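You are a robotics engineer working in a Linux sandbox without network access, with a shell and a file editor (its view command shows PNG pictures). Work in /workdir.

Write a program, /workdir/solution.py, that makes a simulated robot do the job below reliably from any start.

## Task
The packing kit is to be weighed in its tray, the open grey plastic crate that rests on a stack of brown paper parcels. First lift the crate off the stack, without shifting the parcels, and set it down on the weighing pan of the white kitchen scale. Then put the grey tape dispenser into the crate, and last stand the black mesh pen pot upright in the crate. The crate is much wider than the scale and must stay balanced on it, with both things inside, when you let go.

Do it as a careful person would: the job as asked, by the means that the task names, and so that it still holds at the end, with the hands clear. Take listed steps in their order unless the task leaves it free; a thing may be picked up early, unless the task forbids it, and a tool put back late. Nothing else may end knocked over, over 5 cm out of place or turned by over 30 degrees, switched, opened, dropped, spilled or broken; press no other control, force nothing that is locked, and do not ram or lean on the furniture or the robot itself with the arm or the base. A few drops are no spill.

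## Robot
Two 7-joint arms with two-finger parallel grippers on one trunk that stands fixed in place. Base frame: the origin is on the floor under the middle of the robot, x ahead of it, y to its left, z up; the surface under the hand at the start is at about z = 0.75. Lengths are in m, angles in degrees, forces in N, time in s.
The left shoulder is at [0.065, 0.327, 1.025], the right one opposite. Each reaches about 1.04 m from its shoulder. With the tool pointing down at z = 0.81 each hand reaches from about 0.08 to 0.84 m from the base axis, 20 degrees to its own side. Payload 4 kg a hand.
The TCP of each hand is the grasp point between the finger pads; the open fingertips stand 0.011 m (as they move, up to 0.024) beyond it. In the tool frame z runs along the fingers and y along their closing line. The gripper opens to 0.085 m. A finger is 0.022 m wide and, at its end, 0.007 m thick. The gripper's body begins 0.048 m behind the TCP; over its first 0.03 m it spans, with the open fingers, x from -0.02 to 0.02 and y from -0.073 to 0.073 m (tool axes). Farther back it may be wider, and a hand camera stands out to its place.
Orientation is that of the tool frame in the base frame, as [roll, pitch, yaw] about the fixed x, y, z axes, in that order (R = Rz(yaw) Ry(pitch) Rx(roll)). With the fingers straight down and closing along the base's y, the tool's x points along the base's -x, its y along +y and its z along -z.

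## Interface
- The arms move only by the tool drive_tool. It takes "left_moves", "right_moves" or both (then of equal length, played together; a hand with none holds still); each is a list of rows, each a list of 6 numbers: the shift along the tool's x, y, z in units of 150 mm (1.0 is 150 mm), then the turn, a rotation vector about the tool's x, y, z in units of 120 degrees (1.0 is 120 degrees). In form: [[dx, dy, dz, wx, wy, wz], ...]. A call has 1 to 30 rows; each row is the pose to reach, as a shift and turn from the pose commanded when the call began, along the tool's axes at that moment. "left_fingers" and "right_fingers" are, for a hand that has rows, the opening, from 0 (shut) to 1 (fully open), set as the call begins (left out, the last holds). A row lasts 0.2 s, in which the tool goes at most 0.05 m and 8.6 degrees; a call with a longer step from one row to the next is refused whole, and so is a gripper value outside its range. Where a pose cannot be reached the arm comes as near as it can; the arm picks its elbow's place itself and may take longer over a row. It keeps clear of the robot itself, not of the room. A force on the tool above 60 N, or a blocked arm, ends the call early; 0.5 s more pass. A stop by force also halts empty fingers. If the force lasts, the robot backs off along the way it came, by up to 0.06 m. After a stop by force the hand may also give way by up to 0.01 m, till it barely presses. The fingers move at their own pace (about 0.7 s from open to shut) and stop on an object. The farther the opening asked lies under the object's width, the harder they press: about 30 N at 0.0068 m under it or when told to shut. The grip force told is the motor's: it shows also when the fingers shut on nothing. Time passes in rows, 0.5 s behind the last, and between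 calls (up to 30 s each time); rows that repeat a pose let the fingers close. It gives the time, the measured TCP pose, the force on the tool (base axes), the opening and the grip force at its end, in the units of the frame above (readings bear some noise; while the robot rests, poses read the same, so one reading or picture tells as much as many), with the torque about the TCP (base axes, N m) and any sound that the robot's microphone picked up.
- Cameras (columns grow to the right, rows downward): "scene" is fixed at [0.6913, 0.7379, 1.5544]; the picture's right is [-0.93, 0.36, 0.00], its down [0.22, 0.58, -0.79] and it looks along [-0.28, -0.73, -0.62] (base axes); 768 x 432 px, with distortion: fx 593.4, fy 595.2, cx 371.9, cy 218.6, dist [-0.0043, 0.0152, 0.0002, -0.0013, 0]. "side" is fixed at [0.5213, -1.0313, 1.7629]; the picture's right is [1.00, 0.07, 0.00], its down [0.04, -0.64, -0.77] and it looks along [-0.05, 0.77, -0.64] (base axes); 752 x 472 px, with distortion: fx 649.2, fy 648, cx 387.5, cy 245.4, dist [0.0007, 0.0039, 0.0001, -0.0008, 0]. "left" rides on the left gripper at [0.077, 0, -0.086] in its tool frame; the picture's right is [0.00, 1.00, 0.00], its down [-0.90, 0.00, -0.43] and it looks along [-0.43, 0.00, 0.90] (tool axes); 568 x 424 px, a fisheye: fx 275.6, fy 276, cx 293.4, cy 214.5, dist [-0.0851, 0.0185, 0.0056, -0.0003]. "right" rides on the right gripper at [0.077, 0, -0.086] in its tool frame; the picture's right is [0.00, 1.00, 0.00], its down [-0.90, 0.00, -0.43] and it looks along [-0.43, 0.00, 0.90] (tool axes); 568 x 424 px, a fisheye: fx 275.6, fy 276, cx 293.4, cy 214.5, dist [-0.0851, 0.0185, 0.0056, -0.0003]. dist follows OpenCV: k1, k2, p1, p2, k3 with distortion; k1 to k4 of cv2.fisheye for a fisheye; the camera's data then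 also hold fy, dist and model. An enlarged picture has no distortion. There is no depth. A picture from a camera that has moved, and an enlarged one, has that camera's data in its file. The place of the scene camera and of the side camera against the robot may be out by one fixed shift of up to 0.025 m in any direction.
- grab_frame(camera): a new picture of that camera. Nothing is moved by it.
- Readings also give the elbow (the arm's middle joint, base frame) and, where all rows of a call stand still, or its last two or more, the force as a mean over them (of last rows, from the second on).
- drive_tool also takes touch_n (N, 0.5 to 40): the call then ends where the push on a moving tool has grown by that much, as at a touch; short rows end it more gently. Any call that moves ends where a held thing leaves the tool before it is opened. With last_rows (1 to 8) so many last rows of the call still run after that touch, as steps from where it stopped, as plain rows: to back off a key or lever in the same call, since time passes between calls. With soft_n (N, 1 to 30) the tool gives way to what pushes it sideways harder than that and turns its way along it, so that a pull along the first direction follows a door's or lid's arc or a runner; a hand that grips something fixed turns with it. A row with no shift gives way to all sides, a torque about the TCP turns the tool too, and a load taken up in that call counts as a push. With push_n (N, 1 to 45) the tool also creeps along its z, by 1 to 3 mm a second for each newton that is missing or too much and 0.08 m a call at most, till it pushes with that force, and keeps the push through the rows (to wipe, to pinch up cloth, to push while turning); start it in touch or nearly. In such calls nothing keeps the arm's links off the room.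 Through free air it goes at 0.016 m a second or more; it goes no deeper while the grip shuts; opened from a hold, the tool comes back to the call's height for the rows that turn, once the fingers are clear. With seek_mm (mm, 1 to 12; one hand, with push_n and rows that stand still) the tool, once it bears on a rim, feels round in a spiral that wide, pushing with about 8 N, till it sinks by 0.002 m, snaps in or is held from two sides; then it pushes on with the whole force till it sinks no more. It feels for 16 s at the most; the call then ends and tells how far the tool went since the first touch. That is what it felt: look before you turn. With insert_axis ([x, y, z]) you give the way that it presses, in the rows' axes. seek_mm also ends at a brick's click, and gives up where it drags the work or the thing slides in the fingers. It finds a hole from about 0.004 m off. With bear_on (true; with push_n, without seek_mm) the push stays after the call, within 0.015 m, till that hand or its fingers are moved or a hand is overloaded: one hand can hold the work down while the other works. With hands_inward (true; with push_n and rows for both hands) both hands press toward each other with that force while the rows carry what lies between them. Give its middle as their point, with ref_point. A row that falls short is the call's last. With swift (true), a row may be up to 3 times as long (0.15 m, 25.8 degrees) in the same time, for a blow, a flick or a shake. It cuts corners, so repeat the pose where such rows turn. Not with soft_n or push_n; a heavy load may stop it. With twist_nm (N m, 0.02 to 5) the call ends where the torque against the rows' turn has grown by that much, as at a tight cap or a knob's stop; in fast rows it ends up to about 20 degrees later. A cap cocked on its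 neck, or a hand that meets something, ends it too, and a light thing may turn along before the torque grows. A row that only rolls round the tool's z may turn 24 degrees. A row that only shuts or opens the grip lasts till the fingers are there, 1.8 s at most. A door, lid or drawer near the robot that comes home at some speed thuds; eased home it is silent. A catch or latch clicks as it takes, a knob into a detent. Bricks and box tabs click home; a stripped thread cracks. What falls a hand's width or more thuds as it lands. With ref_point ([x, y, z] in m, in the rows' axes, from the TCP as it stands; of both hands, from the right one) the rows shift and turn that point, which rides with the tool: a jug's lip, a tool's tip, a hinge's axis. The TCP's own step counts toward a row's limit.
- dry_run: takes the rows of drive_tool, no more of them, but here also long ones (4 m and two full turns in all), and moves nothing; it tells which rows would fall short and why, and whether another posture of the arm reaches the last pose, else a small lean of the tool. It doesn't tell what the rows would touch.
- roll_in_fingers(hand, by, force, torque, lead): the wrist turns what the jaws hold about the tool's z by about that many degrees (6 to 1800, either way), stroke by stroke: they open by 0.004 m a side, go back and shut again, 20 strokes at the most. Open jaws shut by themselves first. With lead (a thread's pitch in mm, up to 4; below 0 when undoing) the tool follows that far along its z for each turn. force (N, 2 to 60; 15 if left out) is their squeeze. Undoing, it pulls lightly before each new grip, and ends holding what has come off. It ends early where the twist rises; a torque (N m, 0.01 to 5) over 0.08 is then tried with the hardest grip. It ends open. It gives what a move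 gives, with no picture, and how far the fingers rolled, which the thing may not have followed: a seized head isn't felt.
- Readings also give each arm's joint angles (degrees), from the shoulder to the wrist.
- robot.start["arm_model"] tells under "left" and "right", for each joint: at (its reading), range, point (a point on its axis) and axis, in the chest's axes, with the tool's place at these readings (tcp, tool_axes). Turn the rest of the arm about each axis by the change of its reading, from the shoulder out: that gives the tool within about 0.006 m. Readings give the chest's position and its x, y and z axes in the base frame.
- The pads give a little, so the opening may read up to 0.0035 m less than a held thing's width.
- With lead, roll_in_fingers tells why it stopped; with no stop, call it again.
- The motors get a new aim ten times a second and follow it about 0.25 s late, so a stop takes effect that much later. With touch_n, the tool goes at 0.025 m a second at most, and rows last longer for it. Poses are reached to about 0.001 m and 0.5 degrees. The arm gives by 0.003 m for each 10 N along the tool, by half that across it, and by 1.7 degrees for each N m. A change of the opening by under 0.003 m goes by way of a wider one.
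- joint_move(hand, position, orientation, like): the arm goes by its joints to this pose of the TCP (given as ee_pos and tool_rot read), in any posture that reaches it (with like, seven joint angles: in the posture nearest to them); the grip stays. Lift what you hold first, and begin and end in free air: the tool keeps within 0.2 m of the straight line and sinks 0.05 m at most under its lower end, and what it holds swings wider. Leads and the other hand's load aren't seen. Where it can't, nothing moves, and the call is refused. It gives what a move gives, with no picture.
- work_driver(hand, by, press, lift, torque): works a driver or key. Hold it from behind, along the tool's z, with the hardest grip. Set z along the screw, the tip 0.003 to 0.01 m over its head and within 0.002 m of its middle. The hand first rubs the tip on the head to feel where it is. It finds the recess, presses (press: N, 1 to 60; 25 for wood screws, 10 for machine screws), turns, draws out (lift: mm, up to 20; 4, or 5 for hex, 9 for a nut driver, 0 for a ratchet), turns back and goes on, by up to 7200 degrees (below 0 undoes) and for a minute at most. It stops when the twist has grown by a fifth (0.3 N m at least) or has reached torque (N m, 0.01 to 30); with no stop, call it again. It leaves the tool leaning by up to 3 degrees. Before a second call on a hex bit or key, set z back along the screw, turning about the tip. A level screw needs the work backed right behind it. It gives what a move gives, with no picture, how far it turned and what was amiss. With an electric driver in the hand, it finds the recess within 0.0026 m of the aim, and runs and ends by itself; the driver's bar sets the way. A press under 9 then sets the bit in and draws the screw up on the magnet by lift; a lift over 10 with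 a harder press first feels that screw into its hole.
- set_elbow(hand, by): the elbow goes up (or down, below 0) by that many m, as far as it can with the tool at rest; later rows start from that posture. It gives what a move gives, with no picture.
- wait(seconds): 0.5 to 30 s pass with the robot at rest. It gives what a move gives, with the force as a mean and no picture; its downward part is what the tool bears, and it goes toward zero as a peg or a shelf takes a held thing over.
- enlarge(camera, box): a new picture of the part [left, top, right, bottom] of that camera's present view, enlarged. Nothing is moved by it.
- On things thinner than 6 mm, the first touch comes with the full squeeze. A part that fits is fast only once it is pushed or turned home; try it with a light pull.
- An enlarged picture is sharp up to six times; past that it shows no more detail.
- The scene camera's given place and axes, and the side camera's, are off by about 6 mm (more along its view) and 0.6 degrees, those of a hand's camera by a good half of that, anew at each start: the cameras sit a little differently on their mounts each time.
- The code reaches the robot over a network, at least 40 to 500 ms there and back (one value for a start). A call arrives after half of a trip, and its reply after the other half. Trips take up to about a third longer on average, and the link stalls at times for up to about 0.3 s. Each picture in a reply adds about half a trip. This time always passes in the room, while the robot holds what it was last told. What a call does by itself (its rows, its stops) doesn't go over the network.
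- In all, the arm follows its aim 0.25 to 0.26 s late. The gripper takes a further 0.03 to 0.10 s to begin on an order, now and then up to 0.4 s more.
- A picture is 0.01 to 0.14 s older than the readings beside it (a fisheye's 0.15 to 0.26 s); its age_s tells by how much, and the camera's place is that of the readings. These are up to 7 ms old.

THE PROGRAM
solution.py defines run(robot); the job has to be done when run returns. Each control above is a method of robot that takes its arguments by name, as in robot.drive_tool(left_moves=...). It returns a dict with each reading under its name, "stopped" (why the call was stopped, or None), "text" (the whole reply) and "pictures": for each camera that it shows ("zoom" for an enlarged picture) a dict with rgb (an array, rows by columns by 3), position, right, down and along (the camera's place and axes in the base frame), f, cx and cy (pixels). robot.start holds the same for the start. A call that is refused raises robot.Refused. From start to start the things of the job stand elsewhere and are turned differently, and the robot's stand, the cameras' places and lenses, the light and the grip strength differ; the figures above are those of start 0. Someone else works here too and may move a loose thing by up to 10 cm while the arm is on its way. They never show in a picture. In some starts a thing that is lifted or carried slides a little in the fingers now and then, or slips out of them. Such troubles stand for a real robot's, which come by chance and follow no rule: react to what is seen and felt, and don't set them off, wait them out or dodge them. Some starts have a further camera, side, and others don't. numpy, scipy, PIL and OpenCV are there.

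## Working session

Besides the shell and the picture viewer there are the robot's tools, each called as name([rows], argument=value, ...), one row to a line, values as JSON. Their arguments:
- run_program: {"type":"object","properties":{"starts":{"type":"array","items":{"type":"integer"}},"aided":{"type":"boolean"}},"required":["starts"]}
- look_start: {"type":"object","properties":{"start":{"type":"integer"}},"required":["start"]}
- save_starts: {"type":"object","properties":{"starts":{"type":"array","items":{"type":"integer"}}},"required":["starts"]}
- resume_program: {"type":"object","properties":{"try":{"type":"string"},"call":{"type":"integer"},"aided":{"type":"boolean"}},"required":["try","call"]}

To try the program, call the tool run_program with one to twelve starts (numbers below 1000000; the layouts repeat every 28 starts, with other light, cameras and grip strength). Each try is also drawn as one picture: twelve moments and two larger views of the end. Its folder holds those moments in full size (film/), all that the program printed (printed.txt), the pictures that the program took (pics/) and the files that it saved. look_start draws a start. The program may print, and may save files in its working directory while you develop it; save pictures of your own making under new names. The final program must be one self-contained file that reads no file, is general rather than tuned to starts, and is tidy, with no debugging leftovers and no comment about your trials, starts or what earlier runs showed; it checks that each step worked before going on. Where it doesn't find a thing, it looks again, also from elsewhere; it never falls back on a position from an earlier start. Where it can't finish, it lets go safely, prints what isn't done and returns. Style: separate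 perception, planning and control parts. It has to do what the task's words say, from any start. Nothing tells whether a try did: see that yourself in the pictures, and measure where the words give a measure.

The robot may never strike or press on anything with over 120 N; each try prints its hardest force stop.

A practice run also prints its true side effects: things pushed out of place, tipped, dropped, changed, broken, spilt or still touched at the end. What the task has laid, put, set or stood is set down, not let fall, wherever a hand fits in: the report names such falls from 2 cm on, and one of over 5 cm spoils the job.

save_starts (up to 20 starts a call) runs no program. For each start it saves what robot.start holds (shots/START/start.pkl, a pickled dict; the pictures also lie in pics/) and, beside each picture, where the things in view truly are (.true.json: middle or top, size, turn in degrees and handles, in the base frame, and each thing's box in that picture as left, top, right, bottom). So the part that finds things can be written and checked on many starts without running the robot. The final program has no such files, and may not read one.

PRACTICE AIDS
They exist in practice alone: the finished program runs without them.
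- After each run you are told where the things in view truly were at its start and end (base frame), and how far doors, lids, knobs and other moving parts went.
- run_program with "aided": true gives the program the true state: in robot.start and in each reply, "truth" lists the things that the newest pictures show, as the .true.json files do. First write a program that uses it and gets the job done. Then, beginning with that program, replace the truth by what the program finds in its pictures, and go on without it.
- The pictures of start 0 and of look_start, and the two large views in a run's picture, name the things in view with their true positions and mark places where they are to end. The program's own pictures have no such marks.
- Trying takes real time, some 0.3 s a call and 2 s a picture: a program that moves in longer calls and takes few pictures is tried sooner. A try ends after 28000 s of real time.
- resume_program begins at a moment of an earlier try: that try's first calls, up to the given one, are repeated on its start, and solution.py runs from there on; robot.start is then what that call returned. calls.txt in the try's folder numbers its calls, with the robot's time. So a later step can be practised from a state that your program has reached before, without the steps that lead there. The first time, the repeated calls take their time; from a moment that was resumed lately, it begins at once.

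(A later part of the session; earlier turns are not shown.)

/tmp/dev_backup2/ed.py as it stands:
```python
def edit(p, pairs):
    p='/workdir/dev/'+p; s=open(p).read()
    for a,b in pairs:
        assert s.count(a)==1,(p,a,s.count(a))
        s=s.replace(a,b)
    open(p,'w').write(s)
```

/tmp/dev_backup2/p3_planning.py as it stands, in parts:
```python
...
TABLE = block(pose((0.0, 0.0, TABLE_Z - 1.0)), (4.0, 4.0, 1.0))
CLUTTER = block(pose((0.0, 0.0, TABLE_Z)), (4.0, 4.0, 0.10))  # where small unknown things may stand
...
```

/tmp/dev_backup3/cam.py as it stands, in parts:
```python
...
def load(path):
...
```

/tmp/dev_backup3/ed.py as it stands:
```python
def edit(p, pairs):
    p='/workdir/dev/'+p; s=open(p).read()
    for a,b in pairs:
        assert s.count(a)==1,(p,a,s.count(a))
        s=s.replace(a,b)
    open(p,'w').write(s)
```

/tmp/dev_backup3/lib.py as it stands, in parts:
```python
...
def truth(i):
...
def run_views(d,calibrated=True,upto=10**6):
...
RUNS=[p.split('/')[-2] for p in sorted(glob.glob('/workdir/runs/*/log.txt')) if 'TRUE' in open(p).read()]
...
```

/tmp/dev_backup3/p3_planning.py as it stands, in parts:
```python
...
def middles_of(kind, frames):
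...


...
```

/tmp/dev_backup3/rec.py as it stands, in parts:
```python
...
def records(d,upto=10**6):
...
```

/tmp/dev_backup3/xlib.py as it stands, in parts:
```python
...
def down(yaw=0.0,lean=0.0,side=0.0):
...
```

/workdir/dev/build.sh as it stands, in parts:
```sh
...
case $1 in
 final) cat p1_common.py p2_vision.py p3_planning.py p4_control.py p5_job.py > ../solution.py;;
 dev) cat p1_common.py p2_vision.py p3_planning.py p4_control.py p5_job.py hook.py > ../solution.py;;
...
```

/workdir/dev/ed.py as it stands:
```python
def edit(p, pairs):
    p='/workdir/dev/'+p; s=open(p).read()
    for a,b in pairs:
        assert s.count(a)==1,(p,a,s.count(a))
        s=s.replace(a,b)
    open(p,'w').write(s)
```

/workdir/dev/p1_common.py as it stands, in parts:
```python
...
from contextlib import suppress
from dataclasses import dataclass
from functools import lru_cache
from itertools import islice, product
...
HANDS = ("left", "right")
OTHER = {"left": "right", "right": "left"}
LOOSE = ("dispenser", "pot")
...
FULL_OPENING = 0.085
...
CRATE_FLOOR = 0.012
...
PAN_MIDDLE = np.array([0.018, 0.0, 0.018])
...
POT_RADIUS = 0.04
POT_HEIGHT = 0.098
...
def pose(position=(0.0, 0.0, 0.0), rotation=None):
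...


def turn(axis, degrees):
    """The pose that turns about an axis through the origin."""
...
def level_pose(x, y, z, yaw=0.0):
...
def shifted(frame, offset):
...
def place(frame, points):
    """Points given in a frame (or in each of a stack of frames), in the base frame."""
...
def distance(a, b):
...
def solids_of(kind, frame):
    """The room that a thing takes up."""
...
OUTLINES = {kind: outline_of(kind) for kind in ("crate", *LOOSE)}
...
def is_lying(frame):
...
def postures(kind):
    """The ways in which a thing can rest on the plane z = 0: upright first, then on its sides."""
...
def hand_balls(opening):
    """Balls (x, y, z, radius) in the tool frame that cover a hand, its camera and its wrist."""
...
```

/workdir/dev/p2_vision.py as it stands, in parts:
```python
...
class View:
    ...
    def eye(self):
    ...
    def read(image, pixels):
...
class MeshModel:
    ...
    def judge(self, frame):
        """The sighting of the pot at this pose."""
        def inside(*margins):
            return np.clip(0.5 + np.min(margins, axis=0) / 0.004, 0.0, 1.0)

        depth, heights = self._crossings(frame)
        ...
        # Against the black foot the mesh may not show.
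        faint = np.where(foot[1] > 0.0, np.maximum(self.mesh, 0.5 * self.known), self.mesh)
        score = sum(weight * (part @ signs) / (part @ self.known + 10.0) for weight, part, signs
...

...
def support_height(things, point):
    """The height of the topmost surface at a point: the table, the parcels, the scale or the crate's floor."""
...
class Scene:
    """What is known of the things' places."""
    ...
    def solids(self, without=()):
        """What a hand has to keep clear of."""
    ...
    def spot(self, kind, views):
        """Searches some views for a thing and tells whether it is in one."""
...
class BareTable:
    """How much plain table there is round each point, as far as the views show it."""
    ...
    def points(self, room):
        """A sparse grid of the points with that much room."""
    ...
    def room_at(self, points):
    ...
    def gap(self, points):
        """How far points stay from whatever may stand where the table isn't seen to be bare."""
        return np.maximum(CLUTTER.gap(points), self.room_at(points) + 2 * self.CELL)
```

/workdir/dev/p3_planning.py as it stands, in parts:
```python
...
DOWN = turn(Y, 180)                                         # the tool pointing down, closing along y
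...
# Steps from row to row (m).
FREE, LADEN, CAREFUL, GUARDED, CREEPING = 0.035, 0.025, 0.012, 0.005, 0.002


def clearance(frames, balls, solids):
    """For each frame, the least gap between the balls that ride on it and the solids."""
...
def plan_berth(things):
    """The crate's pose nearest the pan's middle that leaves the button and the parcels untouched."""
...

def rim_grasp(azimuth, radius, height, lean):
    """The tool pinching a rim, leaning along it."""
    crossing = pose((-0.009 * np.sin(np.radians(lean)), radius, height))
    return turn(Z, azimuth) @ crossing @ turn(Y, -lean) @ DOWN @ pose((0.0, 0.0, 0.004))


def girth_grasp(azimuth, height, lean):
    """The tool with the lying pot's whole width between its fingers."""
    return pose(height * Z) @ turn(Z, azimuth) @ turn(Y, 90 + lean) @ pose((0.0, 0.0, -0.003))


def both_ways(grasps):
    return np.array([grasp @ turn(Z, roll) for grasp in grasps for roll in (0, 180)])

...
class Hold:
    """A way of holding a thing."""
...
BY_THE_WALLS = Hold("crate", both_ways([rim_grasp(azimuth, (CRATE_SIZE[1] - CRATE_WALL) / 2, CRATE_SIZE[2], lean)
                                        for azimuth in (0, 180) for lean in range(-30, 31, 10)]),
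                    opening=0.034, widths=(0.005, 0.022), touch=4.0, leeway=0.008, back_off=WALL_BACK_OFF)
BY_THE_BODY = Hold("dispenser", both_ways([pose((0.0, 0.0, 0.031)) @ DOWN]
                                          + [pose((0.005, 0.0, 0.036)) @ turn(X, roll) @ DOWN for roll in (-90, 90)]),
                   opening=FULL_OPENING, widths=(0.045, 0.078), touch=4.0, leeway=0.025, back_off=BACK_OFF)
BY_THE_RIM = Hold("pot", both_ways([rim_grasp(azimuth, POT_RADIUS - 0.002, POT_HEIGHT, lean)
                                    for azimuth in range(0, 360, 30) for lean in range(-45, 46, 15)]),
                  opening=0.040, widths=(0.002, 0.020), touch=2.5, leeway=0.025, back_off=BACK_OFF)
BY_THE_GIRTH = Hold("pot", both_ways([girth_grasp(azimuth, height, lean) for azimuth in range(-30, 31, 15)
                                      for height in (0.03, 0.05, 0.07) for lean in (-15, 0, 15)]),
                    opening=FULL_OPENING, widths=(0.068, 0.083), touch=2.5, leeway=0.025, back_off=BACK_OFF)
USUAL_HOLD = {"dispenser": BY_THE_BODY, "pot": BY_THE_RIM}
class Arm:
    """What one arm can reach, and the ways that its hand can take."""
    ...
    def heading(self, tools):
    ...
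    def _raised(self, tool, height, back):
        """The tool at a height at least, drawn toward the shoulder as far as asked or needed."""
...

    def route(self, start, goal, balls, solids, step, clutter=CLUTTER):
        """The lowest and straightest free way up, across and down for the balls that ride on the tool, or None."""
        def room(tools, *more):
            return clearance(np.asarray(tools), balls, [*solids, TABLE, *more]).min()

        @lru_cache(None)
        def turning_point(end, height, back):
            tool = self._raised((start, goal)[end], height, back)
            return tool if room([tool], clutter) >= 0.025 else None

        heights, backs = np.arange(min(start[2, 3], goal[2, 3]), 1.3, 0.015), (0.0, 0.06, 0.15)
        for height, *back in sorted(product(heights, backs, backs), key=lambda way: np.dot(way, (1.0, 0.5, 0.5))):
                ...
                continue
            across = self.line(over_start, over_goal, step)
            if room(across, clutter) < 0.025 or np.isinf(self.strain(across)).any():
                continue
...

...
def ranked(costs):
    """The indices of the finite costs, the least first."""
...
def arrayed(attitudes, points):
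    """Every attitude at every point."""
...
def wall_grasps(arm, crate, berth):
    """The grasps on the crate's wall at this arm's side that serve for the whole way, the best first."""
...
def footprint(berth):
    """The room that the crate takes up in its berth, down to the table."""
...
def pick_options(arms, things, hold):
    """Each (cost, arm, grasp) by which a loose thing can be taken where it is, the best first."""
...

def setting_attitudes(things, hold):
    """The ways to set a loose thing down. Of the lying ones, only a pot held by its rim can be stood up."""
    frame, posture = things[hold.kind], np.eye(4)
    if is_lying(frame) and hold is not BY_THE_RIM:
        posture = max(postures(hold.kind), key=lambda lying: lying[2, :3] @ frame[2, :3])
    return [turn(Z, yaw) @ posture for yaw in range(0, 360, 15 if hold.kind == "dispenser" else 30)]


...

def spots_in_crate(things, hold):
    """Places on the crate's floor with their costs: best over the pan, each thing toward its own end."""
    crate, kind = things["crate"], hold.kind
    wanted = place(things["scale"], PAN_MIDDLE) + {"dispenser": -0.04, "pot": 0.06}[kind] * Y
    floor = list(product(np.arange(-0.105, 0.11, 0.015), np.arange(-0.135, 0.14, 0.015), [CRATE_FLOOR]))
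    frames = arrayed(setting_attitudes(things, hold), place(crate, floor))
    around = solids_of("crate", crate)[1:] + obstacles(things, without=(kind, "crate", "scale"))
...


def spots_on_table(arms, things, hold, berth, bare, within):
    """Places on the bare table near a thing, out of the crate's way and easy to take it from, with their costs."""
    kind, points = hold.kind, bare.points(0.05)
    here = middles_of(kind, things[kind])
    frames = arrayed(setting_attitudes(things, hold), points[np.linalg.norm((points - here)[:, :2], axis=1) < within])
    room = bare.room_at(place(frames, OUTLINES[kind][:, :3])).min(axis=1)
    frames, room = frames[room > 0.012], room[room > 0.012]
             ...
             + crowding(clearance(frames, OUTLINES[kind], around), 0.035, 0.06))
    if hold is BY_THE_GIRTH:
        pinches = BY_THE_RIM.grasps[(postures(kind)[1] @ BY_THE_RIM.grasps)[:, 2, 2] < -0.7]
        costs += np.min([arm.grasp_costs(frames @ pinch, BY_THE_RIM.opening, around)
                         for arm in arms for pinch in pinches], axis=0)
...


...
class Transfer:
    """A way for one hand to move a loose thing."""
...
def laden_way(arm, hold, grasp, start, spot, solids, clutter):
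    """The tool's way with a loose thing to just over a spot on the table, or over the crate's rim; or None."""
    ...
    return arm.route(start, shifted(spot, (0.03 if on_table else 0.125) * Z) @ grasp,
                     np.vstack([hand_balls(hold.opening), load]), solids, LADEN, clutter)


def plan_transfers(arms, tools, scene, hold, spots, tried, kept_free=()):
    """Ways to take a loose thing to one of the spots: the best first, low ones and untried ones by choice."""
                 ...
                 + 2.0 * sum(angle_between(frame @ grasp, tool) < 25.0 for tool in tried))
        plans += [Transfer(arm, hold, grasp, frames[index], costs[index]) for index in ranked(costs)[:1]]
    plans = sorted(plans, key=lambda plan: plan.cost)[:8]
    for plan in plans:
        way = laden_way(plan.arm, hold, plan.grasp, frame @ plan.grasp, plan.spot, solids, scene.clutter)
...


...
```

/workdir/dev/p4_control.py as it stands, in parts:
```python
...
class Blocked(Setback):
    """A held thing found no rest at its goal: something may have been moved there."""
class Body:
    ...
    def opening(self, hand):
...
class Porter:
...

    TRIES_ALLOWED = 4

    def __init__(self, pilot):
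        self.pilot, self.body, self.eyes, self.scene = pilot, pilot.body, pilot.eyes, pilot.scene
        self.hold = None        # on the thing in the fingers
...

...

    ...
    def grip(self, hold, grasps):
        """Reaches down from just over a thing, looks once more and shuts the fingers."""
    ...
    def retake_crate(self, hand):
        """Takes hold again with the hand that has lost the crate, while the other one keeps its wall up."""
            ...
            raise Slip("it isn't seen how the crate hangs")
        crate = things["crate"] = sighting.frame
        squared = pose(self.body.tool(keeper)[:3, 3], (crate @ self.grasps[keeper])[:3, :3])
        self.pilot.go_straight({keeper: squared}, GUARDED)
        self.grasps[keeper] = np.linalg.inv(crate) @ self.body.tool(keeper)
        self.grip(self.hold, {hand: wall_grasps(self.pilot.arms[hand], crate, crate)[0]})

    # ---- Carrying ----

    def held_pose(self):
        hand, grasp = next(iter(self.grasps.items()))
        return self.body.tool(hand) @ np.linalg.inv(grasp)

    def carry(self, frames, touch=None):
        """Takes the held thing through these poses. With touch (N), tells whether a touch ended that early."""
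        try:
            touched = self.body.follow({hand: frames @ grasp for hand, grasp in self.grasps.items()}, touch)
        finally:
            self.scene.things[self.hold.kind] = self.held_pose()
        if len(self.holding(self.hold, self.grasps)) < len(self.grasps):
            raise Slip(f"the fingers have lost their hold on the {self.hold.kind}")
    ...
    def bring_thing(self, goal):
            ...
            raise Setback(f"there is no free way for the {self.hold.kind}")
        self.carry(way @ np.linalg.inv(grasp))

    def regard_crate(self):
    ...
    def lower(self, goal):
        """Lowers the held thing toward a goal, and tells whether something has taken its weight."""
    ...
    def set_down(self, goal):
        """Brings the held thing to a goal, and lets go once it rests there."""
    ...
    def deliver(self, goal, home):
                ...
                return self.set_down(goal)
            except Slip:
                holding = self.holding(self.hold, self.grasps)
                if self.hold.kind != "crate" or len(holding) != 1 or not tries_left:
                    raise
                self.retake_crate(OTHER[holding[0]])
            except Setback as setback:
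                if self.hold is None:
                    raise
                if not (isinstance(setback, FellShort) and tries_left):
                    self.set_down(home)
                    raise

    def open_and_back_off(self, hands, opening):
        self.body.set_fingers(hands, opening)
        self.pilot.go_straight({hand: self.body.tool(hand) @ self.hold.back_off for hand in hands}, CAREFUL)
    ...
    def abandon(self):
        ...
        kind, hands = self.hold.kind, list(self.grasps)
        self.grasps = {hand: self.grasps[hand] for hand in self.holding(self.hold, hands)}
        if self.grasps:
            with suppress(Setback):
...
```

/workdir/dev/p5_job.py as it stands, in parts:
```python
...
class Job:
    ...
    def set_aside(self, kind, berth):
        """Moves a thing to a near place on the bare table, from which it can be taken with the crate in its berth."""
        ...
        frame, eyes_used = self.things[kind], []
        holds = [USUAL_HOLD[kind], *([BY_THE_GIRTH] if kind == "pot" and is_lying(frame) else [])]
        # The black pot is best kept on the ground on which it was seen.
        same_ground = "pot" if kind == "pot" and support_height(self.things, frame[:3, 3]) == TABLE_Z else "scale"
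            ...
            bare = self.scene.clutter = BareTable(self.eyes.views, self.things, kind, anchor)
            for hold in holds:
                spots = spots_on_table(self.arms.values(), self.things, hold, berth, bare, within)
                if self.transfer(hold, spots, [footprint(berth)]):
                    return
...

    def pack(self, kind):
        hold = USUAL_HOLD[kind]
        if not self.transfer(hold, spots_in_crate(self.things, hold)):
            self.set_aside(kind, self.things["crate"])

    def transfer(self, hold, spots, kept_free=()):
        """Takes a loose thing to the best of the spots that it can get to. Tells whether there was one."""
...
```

```bash
cd /workdir/dev; python3 - <<'E'
from ed import edit
edit('p2_vision.py',[("np.maximum(self.mesh, 0.5 * self.known), self.mesh)","np.maximum(self.mesh, 0.5 * self.black), self.mesh)")])
E
python3 t_mesh.py | awk '{print $4,"F",$7,$11}' | paste -sd'|' | fold -w 200
cat > t_pick.py <<'E'
exec(open('/workdir/dev/lib.py').read())
def lying_cases(n,inside,seed=0):
    rng=np.random.default_rng(seed); cache={}
    while n:
        i=int(rng.integers(28))
        if i not in cache:
            T=truth(i); st=pickle.load(open(f'/workdir/shots/{i}/start.pkl','rb')); T['crate']=plan_berth(T); arms=[Arm(h,st) for h in HANDS]; cache[i]=T,arms
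        T,arms=cache[i]; T=dict(T); p0=T.pop('pot')[:3,3]
        T['dispenser']=level_pose(*(place(T['scale'],PAN_MIDDLE)+(0.012,-0.04,0.012)),rng.uniform(0,360))
        if inside: p=place(T['crate'],(rng.normal(0,.05),rng.normal(0.06,.04),CRATE_FLOOR))
        else: p=p0+rng.uniform(0,0.6)*(T['crate'][:3,3]-p0)+(*rng.normal(0,.05,2),0); p[2]=0.75
        if abs(support_height(T,p)-p[2])>0.002: continue
        f=level_pose(*p,rng.uniform(0,360))@postures('pot')[1]; sol=[s for k in T for s in solids_of(k,T[k])[(k=='crate' and inside):] if not(inside and k=='scale')]
        pts=np.array([(*q[:2],z,0) for q in OUTLINES['pot'][::2] for z in (0,.025,.05,.075,.098)])
        if clearance(f,pts,sol)<0: continue
        d=f[:3,1]*rng.choice((-1,1))*0.001
        for k in range(int(rng.exponential(80))):
            if clearance(shifted(f,d),pts,sol)<0: break
            f=shifted(f,d)
        T['pot']=f; n-=1; yield i,T,arms,clearance(f,pts,sol)
if __name__=='__main__':
  R=lambda L,back=0,out=0,step=30: both_ways([pose(out*Z)@rim_grasp(a,POT_RADIUS-0.002,POT_HEIGHT,l)@pose(-back*Z) for a in range(0,360,step) for l in L])
  G=lambda az,hs,ls,back=0: both_ways([girth_grasp(a,h,l)@pose(-back*Z) for a in az for h in hs for l in ls])
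  fam={'rim':(BY_THE_RIM.grasps,.04),'rim15':(R(range(-45,46,15),step=15),.04),'rim60':(R((-60,60),.012,.003,15),.04),'girth':(BY_THE_GIRTH.grasps,.085),
     'girth+':(G(range(-40,41,10),(.015,.03,.05,.07,.085),(-40,-20,0,20,40),0.004),.085)}
  for inside in (1,0):
    rows=[]
    for i,T,arms,gap in lying_cases(120,inside):
        rows.append([bool(pick_options(arms,T,Hold('pot',g,o,0,0,0,0))) for g,o in fam.values()]+[gap<0.002])
    r=np.array(rows); print('inside' if inside else 'table',dict(zip([*fam,'flush'],r.mean(0).round(2).tolist())),'old',(r[:,0]|r[:,3]).mean().round(2),'+rim60',(r[:,[0,2,3]].any(1)).mean().round(2),'+girth+',(r[:,[0,3,4]].any(1)).mean().round(2),'all',r[:,:5].any(1).mean().round(2))
E
time python3 t_pick.py
```

```text
0.86/1.00@4 F 0.70/0.45 0.79|0.83/1.00@8 F - 0.74|0.88/0.74@7 F 0.42/0.68 0.83|0.86/1.00@7 F - 0.82|0.61/1.00@12 F - 0.55|0.62/1.00@2 F - 0.55|0.73/1.00@5 F - 0.68|0.65/1.00@1 F - 0.65|0.63/1.00@1 F -
 0.62|0.57/1.00@16 F - 0.66|0.74/1.00@21 F - 0.69|0.72/0.90@9 F 0.25/1.00 0.71|0.61/1.00@9 F - 0.66|0.79/1.00@1 F - 0.78|0.65/1.00@2 F - 0.64|0.67/1.00@2 F - 0.65|0.78/1.00@3 F 0.63/0.76 0.71|0.70/1.0
0@6 F - 0.52|0.84/1.00@4 F - 0.73|0.65/0.94@0 F - 0.65|0.57/1.00@2 F - 0.56|0.55/1.00@2 F - 0.53|- F - 0.31|0.61/1.00@3 F - 0.61|0.79/0.96@3 F - 0.72|- F - 0.67|0.71/0.99@3 F 0.06/1.00 0.67|- F - 0.57
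|0.80/1.00@0 F 0.05/1.00 0.79
inside {'rim': 0.1, 'rim15': 0.16, 'rim60': 0.42, 'girth': 0.87, 'girth+': 0.95, 'flush': 0.68} old 0.87 +rim60 0.98 +girth+ 0.95 all 0.98
table {'rim': 0.22, 'rim15': 0.24, 'rim60': 0.38, 'girth': 0.86, 'girth+': 0.94, 'flush': 0.24} old 0.9 +rim60 0.9 +girth+ 0.96 all 0.96
real	0m45.276s
user	0m44.281s
sys	0m1.144s
```

```bash
cd /workdir/dev; python3 - <<'E'
from ed import edit
edit('p3_planning.py',[
('''def rim_grasp(azimuth, radius, height, lean):
    """The tool pinching a rim, leaning along it."""
    crossing = pose((-0.009 * np.sin(np.radians(lean)), radius, height))
    return turn(Z, azimuth) @ crossing @ turn(Y, -lean) @ DOWN @ pose((0.0, 0.0, 0.004))


def girth_grasp(azimuth, height, lean):
    """The tool with the lying pot's whole width between its fingers."""
    return pose(height * Z) @ turn(Z, azimuth) @ turn(Y, 90 + lean) @ pose((0.0, 0.0, -0.003))
''','''def rim_grasp(azimuth, radius, height, lean):
    """The tool pinching a rim, leaning along it; at a steep lean, only with the ends of its fingers."""
    crossing = pose((-0.009 * np.sin(np.radians(lean)), radius, height))
    return turn(Z, azimuth) @ crossing @ turn(Y, -lean) @ DOWN @ pose((0.004 if abs(lean) <= 45 else -0.011) * Z)


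def girth_grasps():
    """The tool with the lying pot's whole width between its fingers, and the palm clear of it."""
    grasps = np.array([pose(height * Z) @ turn(Z, azimuth) @ turn(Y, 90 + lean) @ pose(-0.005 * Z)
                       for azimuth in range(-36, 37, 12) for height in (0.015, 0.03, 0.05, 0.07, 0.085)
                       for lean in range(-45, 61, 15)])
    return grasps[clearance(grasps, hand_balls(FULL_OPENING), solids_of("pot", np.eye(4))) > 0.002]
'''),
('''for azimuth in range(0, 360, 30) for lean in range(-45, 46, 15)]),''','''for azimuth in range(0, 360, 15) for lean in range(-60, 61, 15)]),'''),
('''BY_THE_GIRTH = Hold("pot", both_ways([girth_grasp(azimuth, height, lean) for azimuth in range(-30, 31, 15)
                                      for height in (0.03, 0.05, 0.07) for lean in (-15, 0, 15)]),
''','''BY_THE_GIRTH = Hold("pot", both_ways(girth_grasps()),
''')])
s=open('t_pick.py').read()
s=s.replace("        T['pot']=f;","""        if k and clearance(f,pts,sol)<0.0012 and rng.random()<0.6:
            c=place(f,pts[:,:3]); g=np.min([q.gap(c) for q in sol],0); pv=c[g.argmin()]; sg=np.sign(np.cross(middles_of('pot',f)-pv,d)[2])
            for k in range(50):
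                f2=pose(pv)@turn(Z,sg)@pose(-pv)@f
                while -0.002<clearance(f2,pts,sol)<0: f2=shifted(f2,-0.3*d)
                if clearance(f2,pts,sol)<0 or middles_of('pot',f2)@d<middles_of('pot',f)@d-1e-8: break
                f=f2
        T['pot']=f;""")
s=s[:s.index("if __name__")]+'''if __name__=='__main__':
  G=BY_THE_GIRTH.grasps; print(len(G),sorted({(round(float(g[2,3]),2),int(round(np.degrees(np.arcsin(-g[2,2]))))) for g in G}))
  for inside in (1,0):
    rows=[]
    for i,T,arms,gap in lying_cases(100,inside):
        o=[pick_options(arms,T,h) for h in (BY_THE_RIM,BY_THE_GIRTH)]
        rows.append([bool(o[0]),bool(o[1]),any(-g[2,2]>0.45 for _,_,g in o[1]),gap<0.002])
    r=np.array(rows); print('inside' if inside else 'table','rim, girth, girth-leaning, flush',r.mean(0).round(2),'any',r[:,:2].any(1).mean(),'uprightable',r[:,[0,2]].any(1).mean())
'''
open('t_pick.py','w').write(s)
E
time python3 t_pick.py
```

```text
434 [(0.01, -45), (0.01, -30), (0.01, -15), (0.01, 0), (0.02, 15), (0.02, 30), (0.03, -45), (0.03, -30), (0.03, -15), (0.03, 0), (0.03, 15), (0.03, 30), (0.05, -30), (0.05, -15), (0.05, 0), (0.05, 15), (0.05, 30), (0.07, -30), (0.07, -15), (0.07, 0), (0.07, 15), (0.07, 30), (0.07, 45), (0.07, 60), (0.08, -30), (0.08, -15), (0.09, 0), (0.09, 15), (0.09, 30), (0.09, 45), (0.09, 60)]
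inside rim, girth, girth-leaning, flush [0.47 0.75 0.49 0.64] any 0.88 uprightable 0.73
table rim, girth, girth-leaning, flush [0.39 0.93 0.47 0.29] any 0.95 uprightable 0.5
real	0m35.303s
user	0m34.612s
sys	0m0.900s
```

```bash
cd /workdir/dev; grep -n "" ../runs/019_start25/log.txt | sed -n '/pack dispenser/,$p' | cut -c1-150 | grep -v "look \|track\|recognise" | head -60
```

```text
(no output)
```

```bash
cd /workdir/dev; cut -c1-140 ../runs/019_start25/log.txt | grep -v "look \|track\|recognise\| rest \|spot " | sed -n '8,62p'
```

```text
[  0    0.0]  look_at right
[  3    9.1]  look_at left
[  6   14.3]  find stack
[  6   14.3]  calibrate 
[  6   14.3]  MOUNTS {'left': ([-1.0, -0.6, 7.5], [-0.12, -0.0, 0.25]), 'right': ([0.4, -0.6, 4.3], [0.06, -0.53, -0.01])}
[  6   14.3]  right_way_round  -> (0.4608,0.2997,0.8600 y-0.2 t0.0) 
[  6   14.3]  find fan
[  6   14.3]  find dispenser
[  6   14.3]  find pot
[  6   14.3] THINGS {'crate': '(0.4608,0.2997,0.8600 y-0.2 t0.0)', 'scale': '(0.4885,-0.0999,0.7500 y-0.2 t0.0)', 'stack': '(0.4574,0.3004,0
[  6   14.3] move_crate 
[  6   14.3]  plan_berth  -> (0.5605,-0.0981,0.7680 y9.0 t0.0) 
[  6   14.3]  is_in_the_way dispenser (0.5605,-0.0981,0.7680 y9.0 t0.0) -> True 
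[  6   14.3]  set_aside dispenser (0.5605,-0.0981,0.7680 y9.0 t0.0)
[  6   14.3]   look_at 
[ 11   48.5]   confirm <view right 11> dispenser -> None 
[ 11   48.5]   transfer dispenser
[ 12   48.5]    take dispenser
[ 14   55.1]     confirm <view right 14> dispenser -> None 
[ 14   55.1]     grip dispenser
[ 17   61.7]      is_still_there <view right 17> dispenser -> True 
[ 18   64.2]    set_down (0.4000,-0.3900,0.7500 y0.0 t0.0)
[ 18   64.2]     bring_thing (0.4000,-0.3900,0.7500 y0.0 t0.0)
[ 20   72.5]      ! stopped in row 7 (right hand): the force on the tool passed its limit at 60 N (the reading []
[ 20   72.5]     bring_thing  RAISED Setback('a move was stopped: stopped in row 7 (right hand): the force on the tool passed its limit at 6
[ 20   72.5]    set_down  RAISED Setback('a move was stopped: stopped in row 7 (right hand): the force on the tool passed its limit at 60 N 
[ 20   72.5]    set_down (0.3882,-0.3705,0.7500 y77.5 t0.0)
[ 20   72.5]     bring_thing (0.3882,-0.3705,0.7500 y77.5 t0.0)
[ 21   78.9]     bring_thing  RAISED FellShort('the right hand fell short of its path')
[ 21   78.9]    set_down  RAISED FellShort('the right hand fell short of its path')
[ 21   78.9]   transfer  RAISED FellShort('the right hand fell short of its path')
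[ 21   78.9]  set_aside  RAISED FellShort('the right hand fell short of its path')
[ 21   78.9] move_crate  RAISED FellShort('the right hand fell short of its path')
[ 21   78.9] let_go 
[ 23   83.9] let_go  RAISED FellShort('the right hand fell short of its path')
[ 23   83.9] find dispenser
[ 23   83.9]  look_at 
[ 27   89.9]       TRUE tape dispenser [0.387, -0.377, 0.786] 78.0 0
[ 27   89.9] move_crate 
[ 27   89.9]  plan_berth  -> (0.5605,-0.0981,0.7680 y9.0 t0.0) 
[ 27   89.9]  is_in_the_way dispenser (0.5605,-0.0981,0.7680 y9.0 t0.0) -> True 
[ 27   89.9]  set_aside dispenser (0.5605,-0.0981,0.7680 y9.0 t0.0)
[ 27   89.9]   look_at 
[ 30   99.0]   confirm <view right 30> dispenser -> None 
[ 30   99.0]   transfer dispenser
[ 31   99.0]    take dispenser
[ 33  107.3]     confirm <view right 33> dispenser -> None 
[ 33  107.3]     grip dispenser
[ 36  113.7]      is_still_there <view right 36> dispenser -> True 
[ 37  116.2]    set_down (0.4000,-0.3900,0.7500 y0.0 t0.0)
[ 37  116.2]     bring_thing (0.4000,-0.3900,0.7500 y0.0 t0.0)
[ 38  119.8]      ! stopped in row 14 (right hand): the held thing left the tool; the commanded pose is now th []
[ 38  119.8]     bring_thing  RAISED Slip('the held thing slipped out of the fingers')
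[ 38  119.8]    set_down  RAISED Slip('the held thing slipped out of the fingers')
[ 38  119.8]   transfer  RAISED Slip('the held thing slipped out of the fingers')
```

```bash
cd /workdir/dev; cat > /tmp/f.py <<'E'
exec(open('/workdir/dev/lib.py').read())
R=records('/workdir/runs/019_start25')
for n in (18,19,20,21,22,23,37,38):
    name,a,r=R[n]; print(n,name,len(a.get('right_moves',[])),np.round(np.array(a['right_moves'])[[0,len(a['right_moves'])//2,-1]]*[150,150,150,120,120,120]).tolist(),r['right_ee_pos'],r['right_tool_rot'],r['right_width'],r['right_contact_force'],np.round(r['right_joint angles']).tolist())
print(R[20][2]['stopped'])
E
python3 /tmp/f.py; grep -n "TRUE\|SABOT\|RAISED\|set_down (\|set_aside" ../runs/019_start25/log.txt | grep -v "^.*   .*RAISED" | sed -n '12,45p' | cut -c1-130
```

```text
18 drive_tool 5 [[0.0, 0.0, 0.0, 0.0, 0.0, 0.0], [0.0, 0.0, 0.0, 0.0, 0.0, 0.0], [0.0, 0.0, 0.0, 0.0, 0.0, 0.0]] [0.3875, -0.372, 0.7806] [179.6, -0.4, 77.8] 0.0582 [1.6, 0.5, 2.0] [-6.0, 31.0, 2.0, 128.0, -5.0, 20.0, 90.0]
19 drive_tool 28 [[0.0, 0.0, -13.0, 0.0, -0.0, -0.0], [-4.0, 6.0, -135.0, -0.0, -0.0, 26.0], [-14.0, 15.0, -88.0, -1.0, -1.0, 77.0]] [0.3983, -0.3885, 0.8693] [179.6, 0.1, 0.3] 0.0182 [0.0, -0.1, -6.1] [5.0, 20.0, 19.0, 121.0, -9.0, 40.0, 20.0]
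20 drive_tool 7 [[0.0, 1.0, 12.0, 0.0, 1.0, -0.0], [0.0, 1.0, 47.0, 0.0, 1.0, -0.0], [0.0, 1.0, 59.0, 0.0, 1.0, -0.0]] [0.4028, -0.3916, 0.8309] [179.1, -2.1, -0.1] 0.0187 [0.0, 0.4, -5.3] [3.0, 24.0, 17.0, 125.0, -13.0, 30.0, 23.0]
21 drive_tool 28 [[1.0, 0.0, -14.0, 0.0, -0.0, -0.0], [-7.0, -12.0, -85.0, 1.0, -1.0, -52.0], [-16.0, -20.0, 8.0, 2.0, -1.0, -78.0]] [0.3872, -0.3741, 0.8308] [179.2, -0.2, 77.7] 0.0187 [-4.2, -3.0, 19.8] [-6.0, 23.0, 3.0, 126.0, -3.0, 30.0, 88.0]
22 drive_tool 5 [[0.0, 0.0, 0.0, 0.0, 0.0, 0.0], [0.0, 0.0, 0.0, 0.0, 0.0, 0.0], [0.0, 0.0, 0.0, 0.0, 0.0, 0.0]] [0.3873, -0.374, 0.8308] [179.4, -0.3, 77.7] 0.0388 [-0.9, 0.8, 0.4] [-6.0, 23.0, 3.0, 126.0, -3.0, 30.0, 88.0]
23 drive_tool 9 [[0.0, 0.0, -11.0, 0.0, -0.0, 0.0], [-0.0, 0.0, -54.0, 0.0, -0.0, 0.0], [-0.0, 0.0, -75.0, 0.0, -0.0, -0.0]] [0.3864, -0.3705, 0.8975] [179.3, -0.3, 77.7] 0.0388 [0.4, -0.4, 0.5] [-5.0, 14.0, 3.0, 121.0, -1.0, 44.0, 87.0]
37 drive_tool 5 [[0.0, 0.0, 0.0, 0.0, 0.0, 0.0], [0.0, 0.0, 0.0, 0.0, 0.0, 0.0], [0.0, 0.0, 0.0, 0.0, 0.0, 0.0]] [0.3874, -0.3745, 0.7801] [179.9, 0.1, 77.6] 0.0579 [-0.1, -0.7, -0.6] [-7.0, 31.0, 1.0, 128.0, -1.0, 20.0, 87.0]
38 drive_tool 28 [[-0.0, 0.0, -13.0, 0.0, 0.0, 0.0], [-5.0, 6.0, -135.0, 0.0, -0.0, 26.0], [-13.0, 17.0, -88.0, 0.0, -0.0, 77.0]] [0.389, -0.3762, 0.9154] [179.8, 0.0, 67.4] 0.0 [-0.4, -0.2, -0.8] [-5.0, 13.0, 4.0, 119.0, -1.0, 48.0, 77.0]
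stopped in row 7 (right hand): the force on the tool passed its limit at 60 N (the readings are from after the stop); the commanded pose is now the measured one
94:[ 38  119.8] move_crate  RAISED Slip('the held thing slipped out of the fingers')
101:[ 44  130.7]       TRUE tape dispenser [0.368, -0.36, 0.786] 78.0 0
107:[ 44  130.7]  set_aside pot (0.5605,-0.0981,0.7680 y9.0 t0.0)
124:[ 57  169.2]    set_down (0.8350,0.1500,0.7500 y60.0 t0.0)
126:[ 58  173.4]      SABOTAGE pot ['left'] 15 35 (0.7305,0.1271,0.8854 y18.7 t4.2)
131:[ 61  178.3]  set_aside  RAISED Slip('SABOTAGE slip 0')
132:[ 61  178.3] move_crate  RAISED Slip('SABOTAGE slip 0')
139:[ 67  187.9]       TRUE pen pot [0.85, 0.288, 0.798] -24.0 90
149:[ 70  196.8]  set_aside pot (0.5605,-0.0981,0.7680 y9.0 t0.0)
172:[ 84  252.2]  set_aside  RAISED Setback("the pot isn't seen where it was")
173:[ 84  252.2] move_crate  RAISED Setback("the pot isn't seen where it was")
196:[102  307.2] find  RAISED Setback('the pot is nowhere to be seen')
207:[107  321.3]  set_aside pot (0.5605,-0.0981,0.7680 y9.0 t0.0)
236:[122  385.6]  set_aside  RAISED Setback("the pot isn't seen where it was")
237:[122  385.6] move_crate  RAISED Setback("the pot isn't seen where it was")
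256:[132  415.2]  set_aside pot (0.5605,-0.0981,0.7680 y9.0 t0.0)
263:[135  424.1]  set_aside  RAISED Setback('the pot has moved')
264:[135  424.1] move_crate  RAISED Setback('the pot has moved')
269:[135  424.1]  set_aside pot (0.5605,-0.0981,0.7680 y9.0 t0.0)
298:[153  504.4]  set_aside  RAISED Setback("the pot isn't seen where it was")
299:[153  504.4] move_crate  RAISED Setback("the pot isn't seen where it was")
317:[163  535.4]  set_aside pot (0.5605,-0.0981,0.7680 y9.0 t0.0)
332:[169  558.6]  set_aside  RAISED Setback('the pot has moved')
333:[169  558.6] move_crate  RAISED Setback('the pot has moved')
338:[169  558.6]  set_aside pot (0.5605,-0.0981,0.7680 y9.0 t0.0)
367:[183  619.5]  set_aside  RAISED Setback("the pot isn't seen where it was")
368:[183  619.5] move_crate  RAISED Setback("the pot isn't seen where it was")
```

```bash
cd /workdir/dev; python3 - <<'E'
from ed import edit
edit('p1_common.py',[("from dataclasses import dataclass\n","from dataclasses import dataclass, replace\n")])
edit('p3_planning.py',[
('''for azimuth in range(0, 360, 15) for lean in range(-60, 61, 15)]),''','''for lean in range(-60, 61, 15)
                                    for azimuth in range(0, 360, 30 if abs(lean) < 45 else 15)]),'''),
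('''BY_THE_RIM = Hold(''','''# If the dispenser slides down between the fingers, they may catch its roll; it then hangs this much lower.
BY_THE_ROLL, ROLL_SLIDE = replace(BY_THE_BODY, widths=(0.012, 0.026)), 0.044
BY_THE_RIM = Hold('''),
('''def setting_attitudes(things, hold):
    """The ways to set a loose thing down. Of the lying ones, only a pot held by its rim can be stood up."""
    frame, posture = things[hold.kind], np.eye(4)
    if is_lying(frame) and hold is not BY_THE_RIM:
        posture = max(postures(hold.kind), key=lambda lying: lying[2, :3] @ frame[2, :3])
    return [turn(Z, yaw) @ posture for yaw in range(0, 360, 15 if hold.kind == "dispenser" else 30)]
''','''def ways_to_move(things, kind):
    """Each hold for a loose thing, with the posture in which to set it down. A lying pot is stood up if it can be."""
    upright, nearest = np.eye(4), max(postures(kind), key=lambda posture: posture[2, :3] @ things[kind][2, :3])
    if kind == "pot" and is_lying(nearest):
        return [(BY_THE_RIM, upright), (BY_THE_GIRTH, upright), (BY_THE_GIRTH, nearest), (BY_THE_RIM, nearest)]
    return [(USUAL_HOLD[kind], nearest)]


def setting_attitudes(kind, posture):
    return [turn(Z, yaw) @ posture for yaw in range(0, 360, 15 if kind == "dispenser" else 30)]
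'''),
('''def spots_in_crate(things, hold):''','''def spots_in_crate(things, kind, posture):'''),
('''    crate, kind = things["crate"], hold.kind
''','''    crate = things["crate"]
'''),
('''arrayed(setting_attitudes(things, hold), place(crate, floor))''','''arrayed(setting_attitudes(kind, posture), place(crate, floor))'''),
('''def spots_on_table(arms, things, hold, berth, bare, within):''','''def spots_on_table(arms, things, kind, posture, berth, bare, within):'''),
('''    kind, points = hold.kind, bare.points(0.05)
    here = middles_of(kind, things[kind])
    frames = arrayed(setting_attitudes(things, hold), points[np.linalg.norm((points - here)[:, :2], axis=1) < within])
''','''    here, points = middles_of(kind, things[kind]), bare.points(0.05)
    frames = arrayed(setting_attitudes(kind, posture), points[np.linalg.norm((points - here)[:, :2], axis=1) < within])
'''),
('''    if hold is BY_THE_GIRTH:
        pinches = BY_THE_RIM.grasps[(postures(kind)[1] @ BY_THE_RIM.grasps)[:, 2, 2] < -0.7]
''','''    if kind == "pot" and is_lying(posture):
        pinches = BY_THE_RIM.grasps[np.abs((posture @ BY_THE_RIM.grasps)[:, 2, 2] + np.sqrt(0.5)) < 0.01]
'''),
('''        plans += [Transfer(arm, hold, grasp, frames[index], costs[index]) for index in ranked(costs)[:1]]
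    plans = sorted(plans, key=lambda plan: plan.cost)[:8]
''','''        # Of each turning, only the best spot counts.
        order = ranked(costs)
        order = order[np.sort(np.unique(np.round(setting[order]), return_index=True)[1])]
        plans += [Transfer(arm, hold, grasp, frames[index], costs[index]) for index in order[:6]]
    plans = sorted(plans, key=lambda plan: plan.cost)[:14]
'''),
])
edit('p4_control.py',[
('''    TRIES_ALLOWED = 4

''','''    TRIES_ALLOWED = 4
    ROWS_A_STRETCH = 10     # after which the hold on a loose thing is checked

'''),
('''        self.grip(self.hold, {hand: wall_grasps(self.pilot.arms[hand], crate, crate)[0]})
''','''        self.grip(self.hold, {hand: wall_grasps(self.pilot.arms[hand], crate, crate)[0]})

    def mend_hold(self):
        """Deals with a thing that has slipped but still hangs on, and tells whether there was one."""
        holding = self.holding(self.hold, self.grasps)
        if self.hold is BY_THE_WALLS and len(holding) == 1:
            self.retake_crate(OTHER[holding[0]])
            return True
        if self.hold is BY_THE_BODY and self.holding(BY_THE_ROLL, self.grasps):
            print("The dispenser has slid down in the fingers, which now hold its roll.")
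            self.hold = BY_THE_ROLL
            self.grasps = {hand: grasp @ pose(-ROLL_SLIDE * Z) for hand, grasp in self.grasps.items()}
            return True
        return False
'''),
('''        self.carry(way @ np.linalg.inv(grasp))
''','''        for stretch in np.array_split(way @ np.linalg.inv(grasp), len(way) // self.ROWS_A_STRETCH + 1):
            sinking = stretch[-1][2, 3] < stretch[:, 2, 3].max() - 0.005
            if self.carry(stretch, 2.0 * self.hold.touch if sinking else None):
                raise Blocked(f"the {self.hold.kind} met something on its way")
'''),
('''            except Slip:
                holding = self.holding(self.hold, self.grasps)
                if self.hold.kind != "crate" or len(holding) != 1 or not tries_left:
                    raise
                self.retake_crate(OTHER[holding[0]])
            except Setback as setback:
                if self.hold is None:
                    raise
                if not (isinstance(setback, FellShort) and tries_left):
                    self.set_down(home)
                    raise
''','''            except Setback as setback:
                if self.hold is None:
                    raise
                if tries_left and (self.mend_hold() or isinstance(setback, FellShort)):
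                    continue
                if self.holding(self.hold, self.grasps) == list(self.grasps):
                    self.set_down(home)
                raise
'''),
('''        self.grasps = {hand: self.grasps[hand] for hand in self.holding(self.hold, hands)}
''','''        self.grasps = {hand: self.grasps[hand] for hand in hands if 0.002 <= self.body.opening(hand) <= 0.083}
'''),
])
edit('p5_job.py',[
('''        holds = [USUAL_HOLD[kind], *([BY_THE_GIRTH] if kind == "pot" and is_lying(frame) else [])]
''',''),
('''            for hold in holds:
                spots = spots_on_table(self.arms.values(), self.things, hold, berth, bare, within)
''','''            for hold, posture in ways_to_move(self.things, kind):
                spots = spots_on_table(self.arms.values(), self.things, kind, posture, berth, bare, within)
'''),
('''        hold = USUAL_HOLD[kind]
        if not self.transfer(hold, spots_in_crate(self.things, hold)):
            self.set_aside(kind, self.things["crate"])
''','''        for hold, posture in ways_to_move(self.things, kind):
            fit_to_pack = kind != "pot" or not is_lying(posture)
            if fit_to_pack and self.transfer(hold, spots_in_crate(self.things, kind, posture)):
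                return
        self.set_aside(kind, self.things["crate"])
'''),
('''                if hold is BY_THE_GIRTH:
''','''                if kind == "pot" and is_lying(plan.spot):
''')])
E
cat t_aside.py; grep -n "abandon" -A14 p4_control.py | sed -n 1,16p
```

```text
exec(open('/workdir/dev/lib.py').read())
ims=[]
for i in range(28):
    s=pickle.load(open(f'/workdir/shots/{i}/start.pkl','rb')); T=truth(i); berth=plan_berth(T); arms=[Arm(h,s) for h in HANDS]
    for kind in LOOSE:
        if not is_in_the_way(arms,T,kind,berth): continue
        V=[start_view(s,h) for h in HANDS]; b=BareTable(V,T,'pot' if kind=='pot' else 'scale')
        fr,co=spots_on_table(T,kind,berth,b); P=plan_transfers(arms,{h:tool_of(s,h) for h in HANDS},T,kind,(fr,co),[footprint(berth)])
        print(i,kind,np.round(T[kind][:2,3],2),'gap',round(float(clearance(T[kind],OUTLINES[kind],[footprint(berth)])),3),'berth',np.round(berth[:2,3],3),yaw_of(berth).round(),len(fr),len(P),P and (P[0].arm.hand,np.round(P[0].spot[:2,3],2)))
347:    def abandon(self):
348-        """Leaves the hands empty after a setback. What they still hold is lowered first, till it rests."""
349-        if self.hold is None:
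350-            return
351-        kind, hands = self.hold.kind, list(self.grasps)
352-        self.grasps = {hand: self.grasps[hand] for hand in hands if 0.002 <= self.body.opening(hand) <= 0.083}
353-        if self.grasps:
354-            with suppress(Setback):
355-                self.lower(shifted(self.held_pose(), -0.3 * Z))
356-        self.scene.dropped.add(kind)
357-        self.scene.lose(kind)
358-        self.let_go(hands)
359-
360-
```

```bash
cd /workdir/dev; cat > t_aside.py <<'E'
exec(open('/workdir/dev/lib.py').read())
done=set()
for d in RUNS[::-1]:
    L=open(f'/workdir/runs/{d}/log.txt').read().splitlines(); i=int(d.split('start')[1])
    for n,l in enumerate(L):
        m=re.search(r'\] +set_aside (\w+) \(',l)
        if not m or (i%28,m[1]) in done or any('SABO' in q or 'Slip' in q for q in L[:n]): continue
        kind=m[1]; t=next((q for q in L[n:] if 'transfer' in q),None)
        if t is None: continue
        call=int(t[1:4]); V=run_views(d,upto=call+1); T=truth(i); T.update({k:f for k,f in V[-1].known.items() if k in LOOSE}); done.add((i%28,kind))
        s=pickle.load(open(f'/workdir/shots/{i%28}/start.pkl','rb')); arms=[Arm(h,s) for h in HANDS]; berth=plan_berth(T)
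        sc=Scene(); sc.things=T; sc.surveyed=True; sc.clutter=BareTable(V,T,kind,'pot' if kind=='pot' else 'scale'); t0=time.time()
        tools={h:[v.tool for v in V if v.hand==h][-1] for h in HANDS}
        sp=spots_on_table(arms,T,kind,np.eye(4),berth,sc.clutter,0.2); P=plan_transfers(arms,tools,sc,USUAL_HOLD[kind],sp,[],[footprint(berth)]); out=[]
        for p in P[:3]:
            w=laden_way(p.arm,p.hold,p.grasp,T[kind]@p.grasp,p.spot,sc.solids((kind,)),sc.clutter)@np.linalg.inv(p.grasp)
            out.append(f"{p.arm.hand[0]} d{distance(p.spot,T[kind])*100:.0f} t{abs(p.arm.heading(p.spot@p.grasp)-p.arm.heading(T[kind]@p.grasp)):.0f} h{(w[:,2,3].max()-.75)*100:.0f}")
        print(d,kind,T[kind][:2,3].round(2),len(sp[0]),out,f'{time.time()-t0:.1f}s',flush=True)
E
python3 t_aside.py 2>&1 | tail -20
```

```text
019_start4 pot [0.67 0.06] 212 ['l d17 t30 h14', 'l d17 t60 h14', 'l d16 t60 h14'] 2.4s
019_start25 dispenser [ 0.39 -0.37] 316 ['r d2 t78 h14', 'r d3 t57 h14', 'r d4 t72 h14'] 1.8s
018_start24 dispenser [ 0.34 -0.34] 500 ['r d14 t1 h14', 'r d14 t16 h14', 'r d14 t31 h14'] 2.1s
018_start24 pot [0.61 0.15] 416 ['l d14 t60 h26', 'l d14 t90 h26', 'l d15 t90 h26'] 5.1s
018_start22 dispenser [ 0.52 -0.41] 900 ['r d12 t1 h14', 'r d8 t61 h14', 'r d12 t14 h14'] 2.1s
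017_start20 pot [ 0.65 -0.11] 24 ['l d20 t30 h14', 'l d20 t30 h15', 'l d20 t60 h14'] 1.2s
017_start11 pot [0.67 0.03] 224 ['l d17 t60 h14', 'l d16 t60 h14', 'l d16 t60 h14'] 2.6s
016_start7 pot [0.77 0.07] 184 ['l d16 t60 h14', 'l d16 t30 h14', 'l d16 t60 h14'] 2.3s
016_start2 pot [0.65 0.15] 312 ['l d14 t30 h14', 'l d14 t60 h14', 'l d14 t60 h14'] 2.5s
016_start1 pot [0.69 0.04] 220 ['l d17 t30 h14', 'l d17 t30 h14', 'l d17 t60 h14'] 2.9s
013_start9 pot [0.68 0.05] 156 ['l d17 t30 h14', 'l d16 t60 h14', 'l d20 t30 h14'] 2.6s
013_start18 pot [0.62 0.18] 336 ['l d15 t60 h26', 'l d15 t90 h26', 'l d14 t90 h26'] 4.0s
012_start25 pot [0.68 0.12] 0 [] 0.1s
012_start16 dispenser [ 0.49 -0.41] 582 ['r d13 t2 h14', 'r d12 t13 h14', 'r d12 t17 h14'] 2.1s
012_start16 pot [ 0.7  -0.15] 24 [] 0.3s
012_start15 pot [0.7 0.1] 152 ['l d18 t60 h14', 'l d18 t30 h14', 'l d18 t60 h14'] 2.6s
012_start0 dispenser [ 0.32 -0.35] 206 ['r d14 t7 h14', 'r d15 t8 h14', 'r d16 t23 h14'] 1.7s
```

```bash
cd /workdir/dev; python3 - <<'E'
from ed import edit
edit('p2_vision.py',[("self.room_at(points) + 2 * self.CELL)","self.room_at(points) + 4 * self.CELL)")])
edit('p3_planning.py',[
('''    def route(self, start, goal, balls, solids, step, clutter=CLUTTER):
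        """The lowest and straightest free way up, across and down for the balls that ride on the tool, or None."""
        def room(tools, *more):
            return clearance(np.asarray(tools), balls, [*solids, TABLE, *more]).min()

        @lru_cache(None)
        def turning_point(end, height, back):
            tool = self._raised((start, goal)[end], height, back)
            return tool if room([tool], clutter) >= 0.025 else None

''','''    def route(self, start, goal, balls, solids, step, clutter=CLUTTER, snug=AMPLE_GAP):
        """The lowest and straightest free way up, across and down for the balls that ride on the tool, or None.

        It keeps an ample gap on the way across; next to a start that is closer to something, down to a snug one.
        """
        def room(tools):
            return clearance(np.asarray(tools), balls, [*solids, TABLE]).min()

        def is_free(tools):
            wanted = first_gap - 0.002 + 0.3 * np.linalg.norm(tools[:, :2, 3] - start[:2, 3], axis=1)
            return (clearance(tools, balls, [TABLE, clutter]).min() >= AMPLE_GAP
                    and np.all(clearance(tools, balls, solids) >= np.clip(wanted, snug, AMPLE_GAP)))

        @lru_cache(None)
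        def turning_point(end, height, back):
            tool = self._raised((start, goal)[end], height, back)
            return tool if is_free(tool[None]) else None

        first_gap = clearance(start, balls, solids)
'''),
("if room(across, clutter) < 0.025 or np.isinf","if not is_free(across) or np.isinf"),
("solids, LADEN, clutter)","solids, LADEN, clutter, snug=0.006)"),
('''0.035, 0.025, 0.012, 0.005, 0.002
''','''0.035, 0.025, 0.012, 0.005, 0.002
AMPLE_GAP = 0.025
''')])
E
python3 t_aside.py 2>&1 | tail -20
```

```text
019_start4 pot [0.67 0.06] 212 ['l d17 t30 h14', 'l d17 t60 h14', 'l d16 t60 h14'] 1.6s
019_start25 dispenser [ 0.39 -0.37] 316 ['r d2 t78 h3', 'r d3 t57 h3', 'r d4 t93 h9'] 0.5s
018_start24 dispenser [ 0.34 -0.34] 500 ['r d14 t1 h14', 'r d14 t16 h14', 'r d14 t31 h14'] 0.7s
018_start24 pot [0.61 0.15] 416 ['l d14 t60 h24', 'l d14 t90 h24', 'l d15 t90 h24'] 3.8s
018_start22 dispenser [ 0.52 -0.41] 900 ['r d7 t76 h11', 'r d12 t1 h14', 'r d8 t61 h14'] 1.1s
017_start20 pot [ 0.65 -0.11] 24 ['l d20 t30 h14', 'l d20 t30 h15', 'l d20 t60 h14'] 0.7s
017_start11 pot [0.67 0.03] 224 ['l d17 t60 h14', 'l d16 t60 h14', 'l d16 t60 h14'] 1.3s
016_start7 pot [0.77 0.07] 184 ['l d16 t60 h14', 'l d16 t30 h14', 'l d16 t60 h14'] 1.0s
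016_start2 pot [0.65 0.15] 312 ['l d14 t30 h14', 'l d14 t60 h14', 'l d14 t60 h14'] 1.1s
016_start1 pot [0.69 0.04] 220 ['l d17 t30 h14', 'l d17 t30 h14', 'l d17 t60 h14'] 1.2s
013_start9 pot [0.68 0.05] 156 ['l d17 t30 h14', 'l d16 t60 h14', 'l d20 t30 h14'] 1.3s
013_start18 pot [0.62 0.18] 336 ['l d14 t60 h14', 'l d14 t90 h14', 'l d14 t90 h14'] 2.1s
012_start25 pot [0.68 0.12] 0 [] 0.1s
012_start16 dispenser [ 0.49 -0.41] 582 ['r d12 t17 h3', 'r d7 t73 h8', 'r d12 t17 h3'] 1.0s
012_start16 pot [ 0.7  -0.15] 24 [] 0.3s
012_start15 pot [0.7 0.1] 152 ['l d18 t60 h14', 'l d18 t30 h14', 'l d18 t60 h14'] 1.6s
012_start0 dispenser [ 0.32 -0.35] 206 ['r d14 t7 h14', 'r d15 t8 h14', 'r d16 t23 h14'] 0.9s
```

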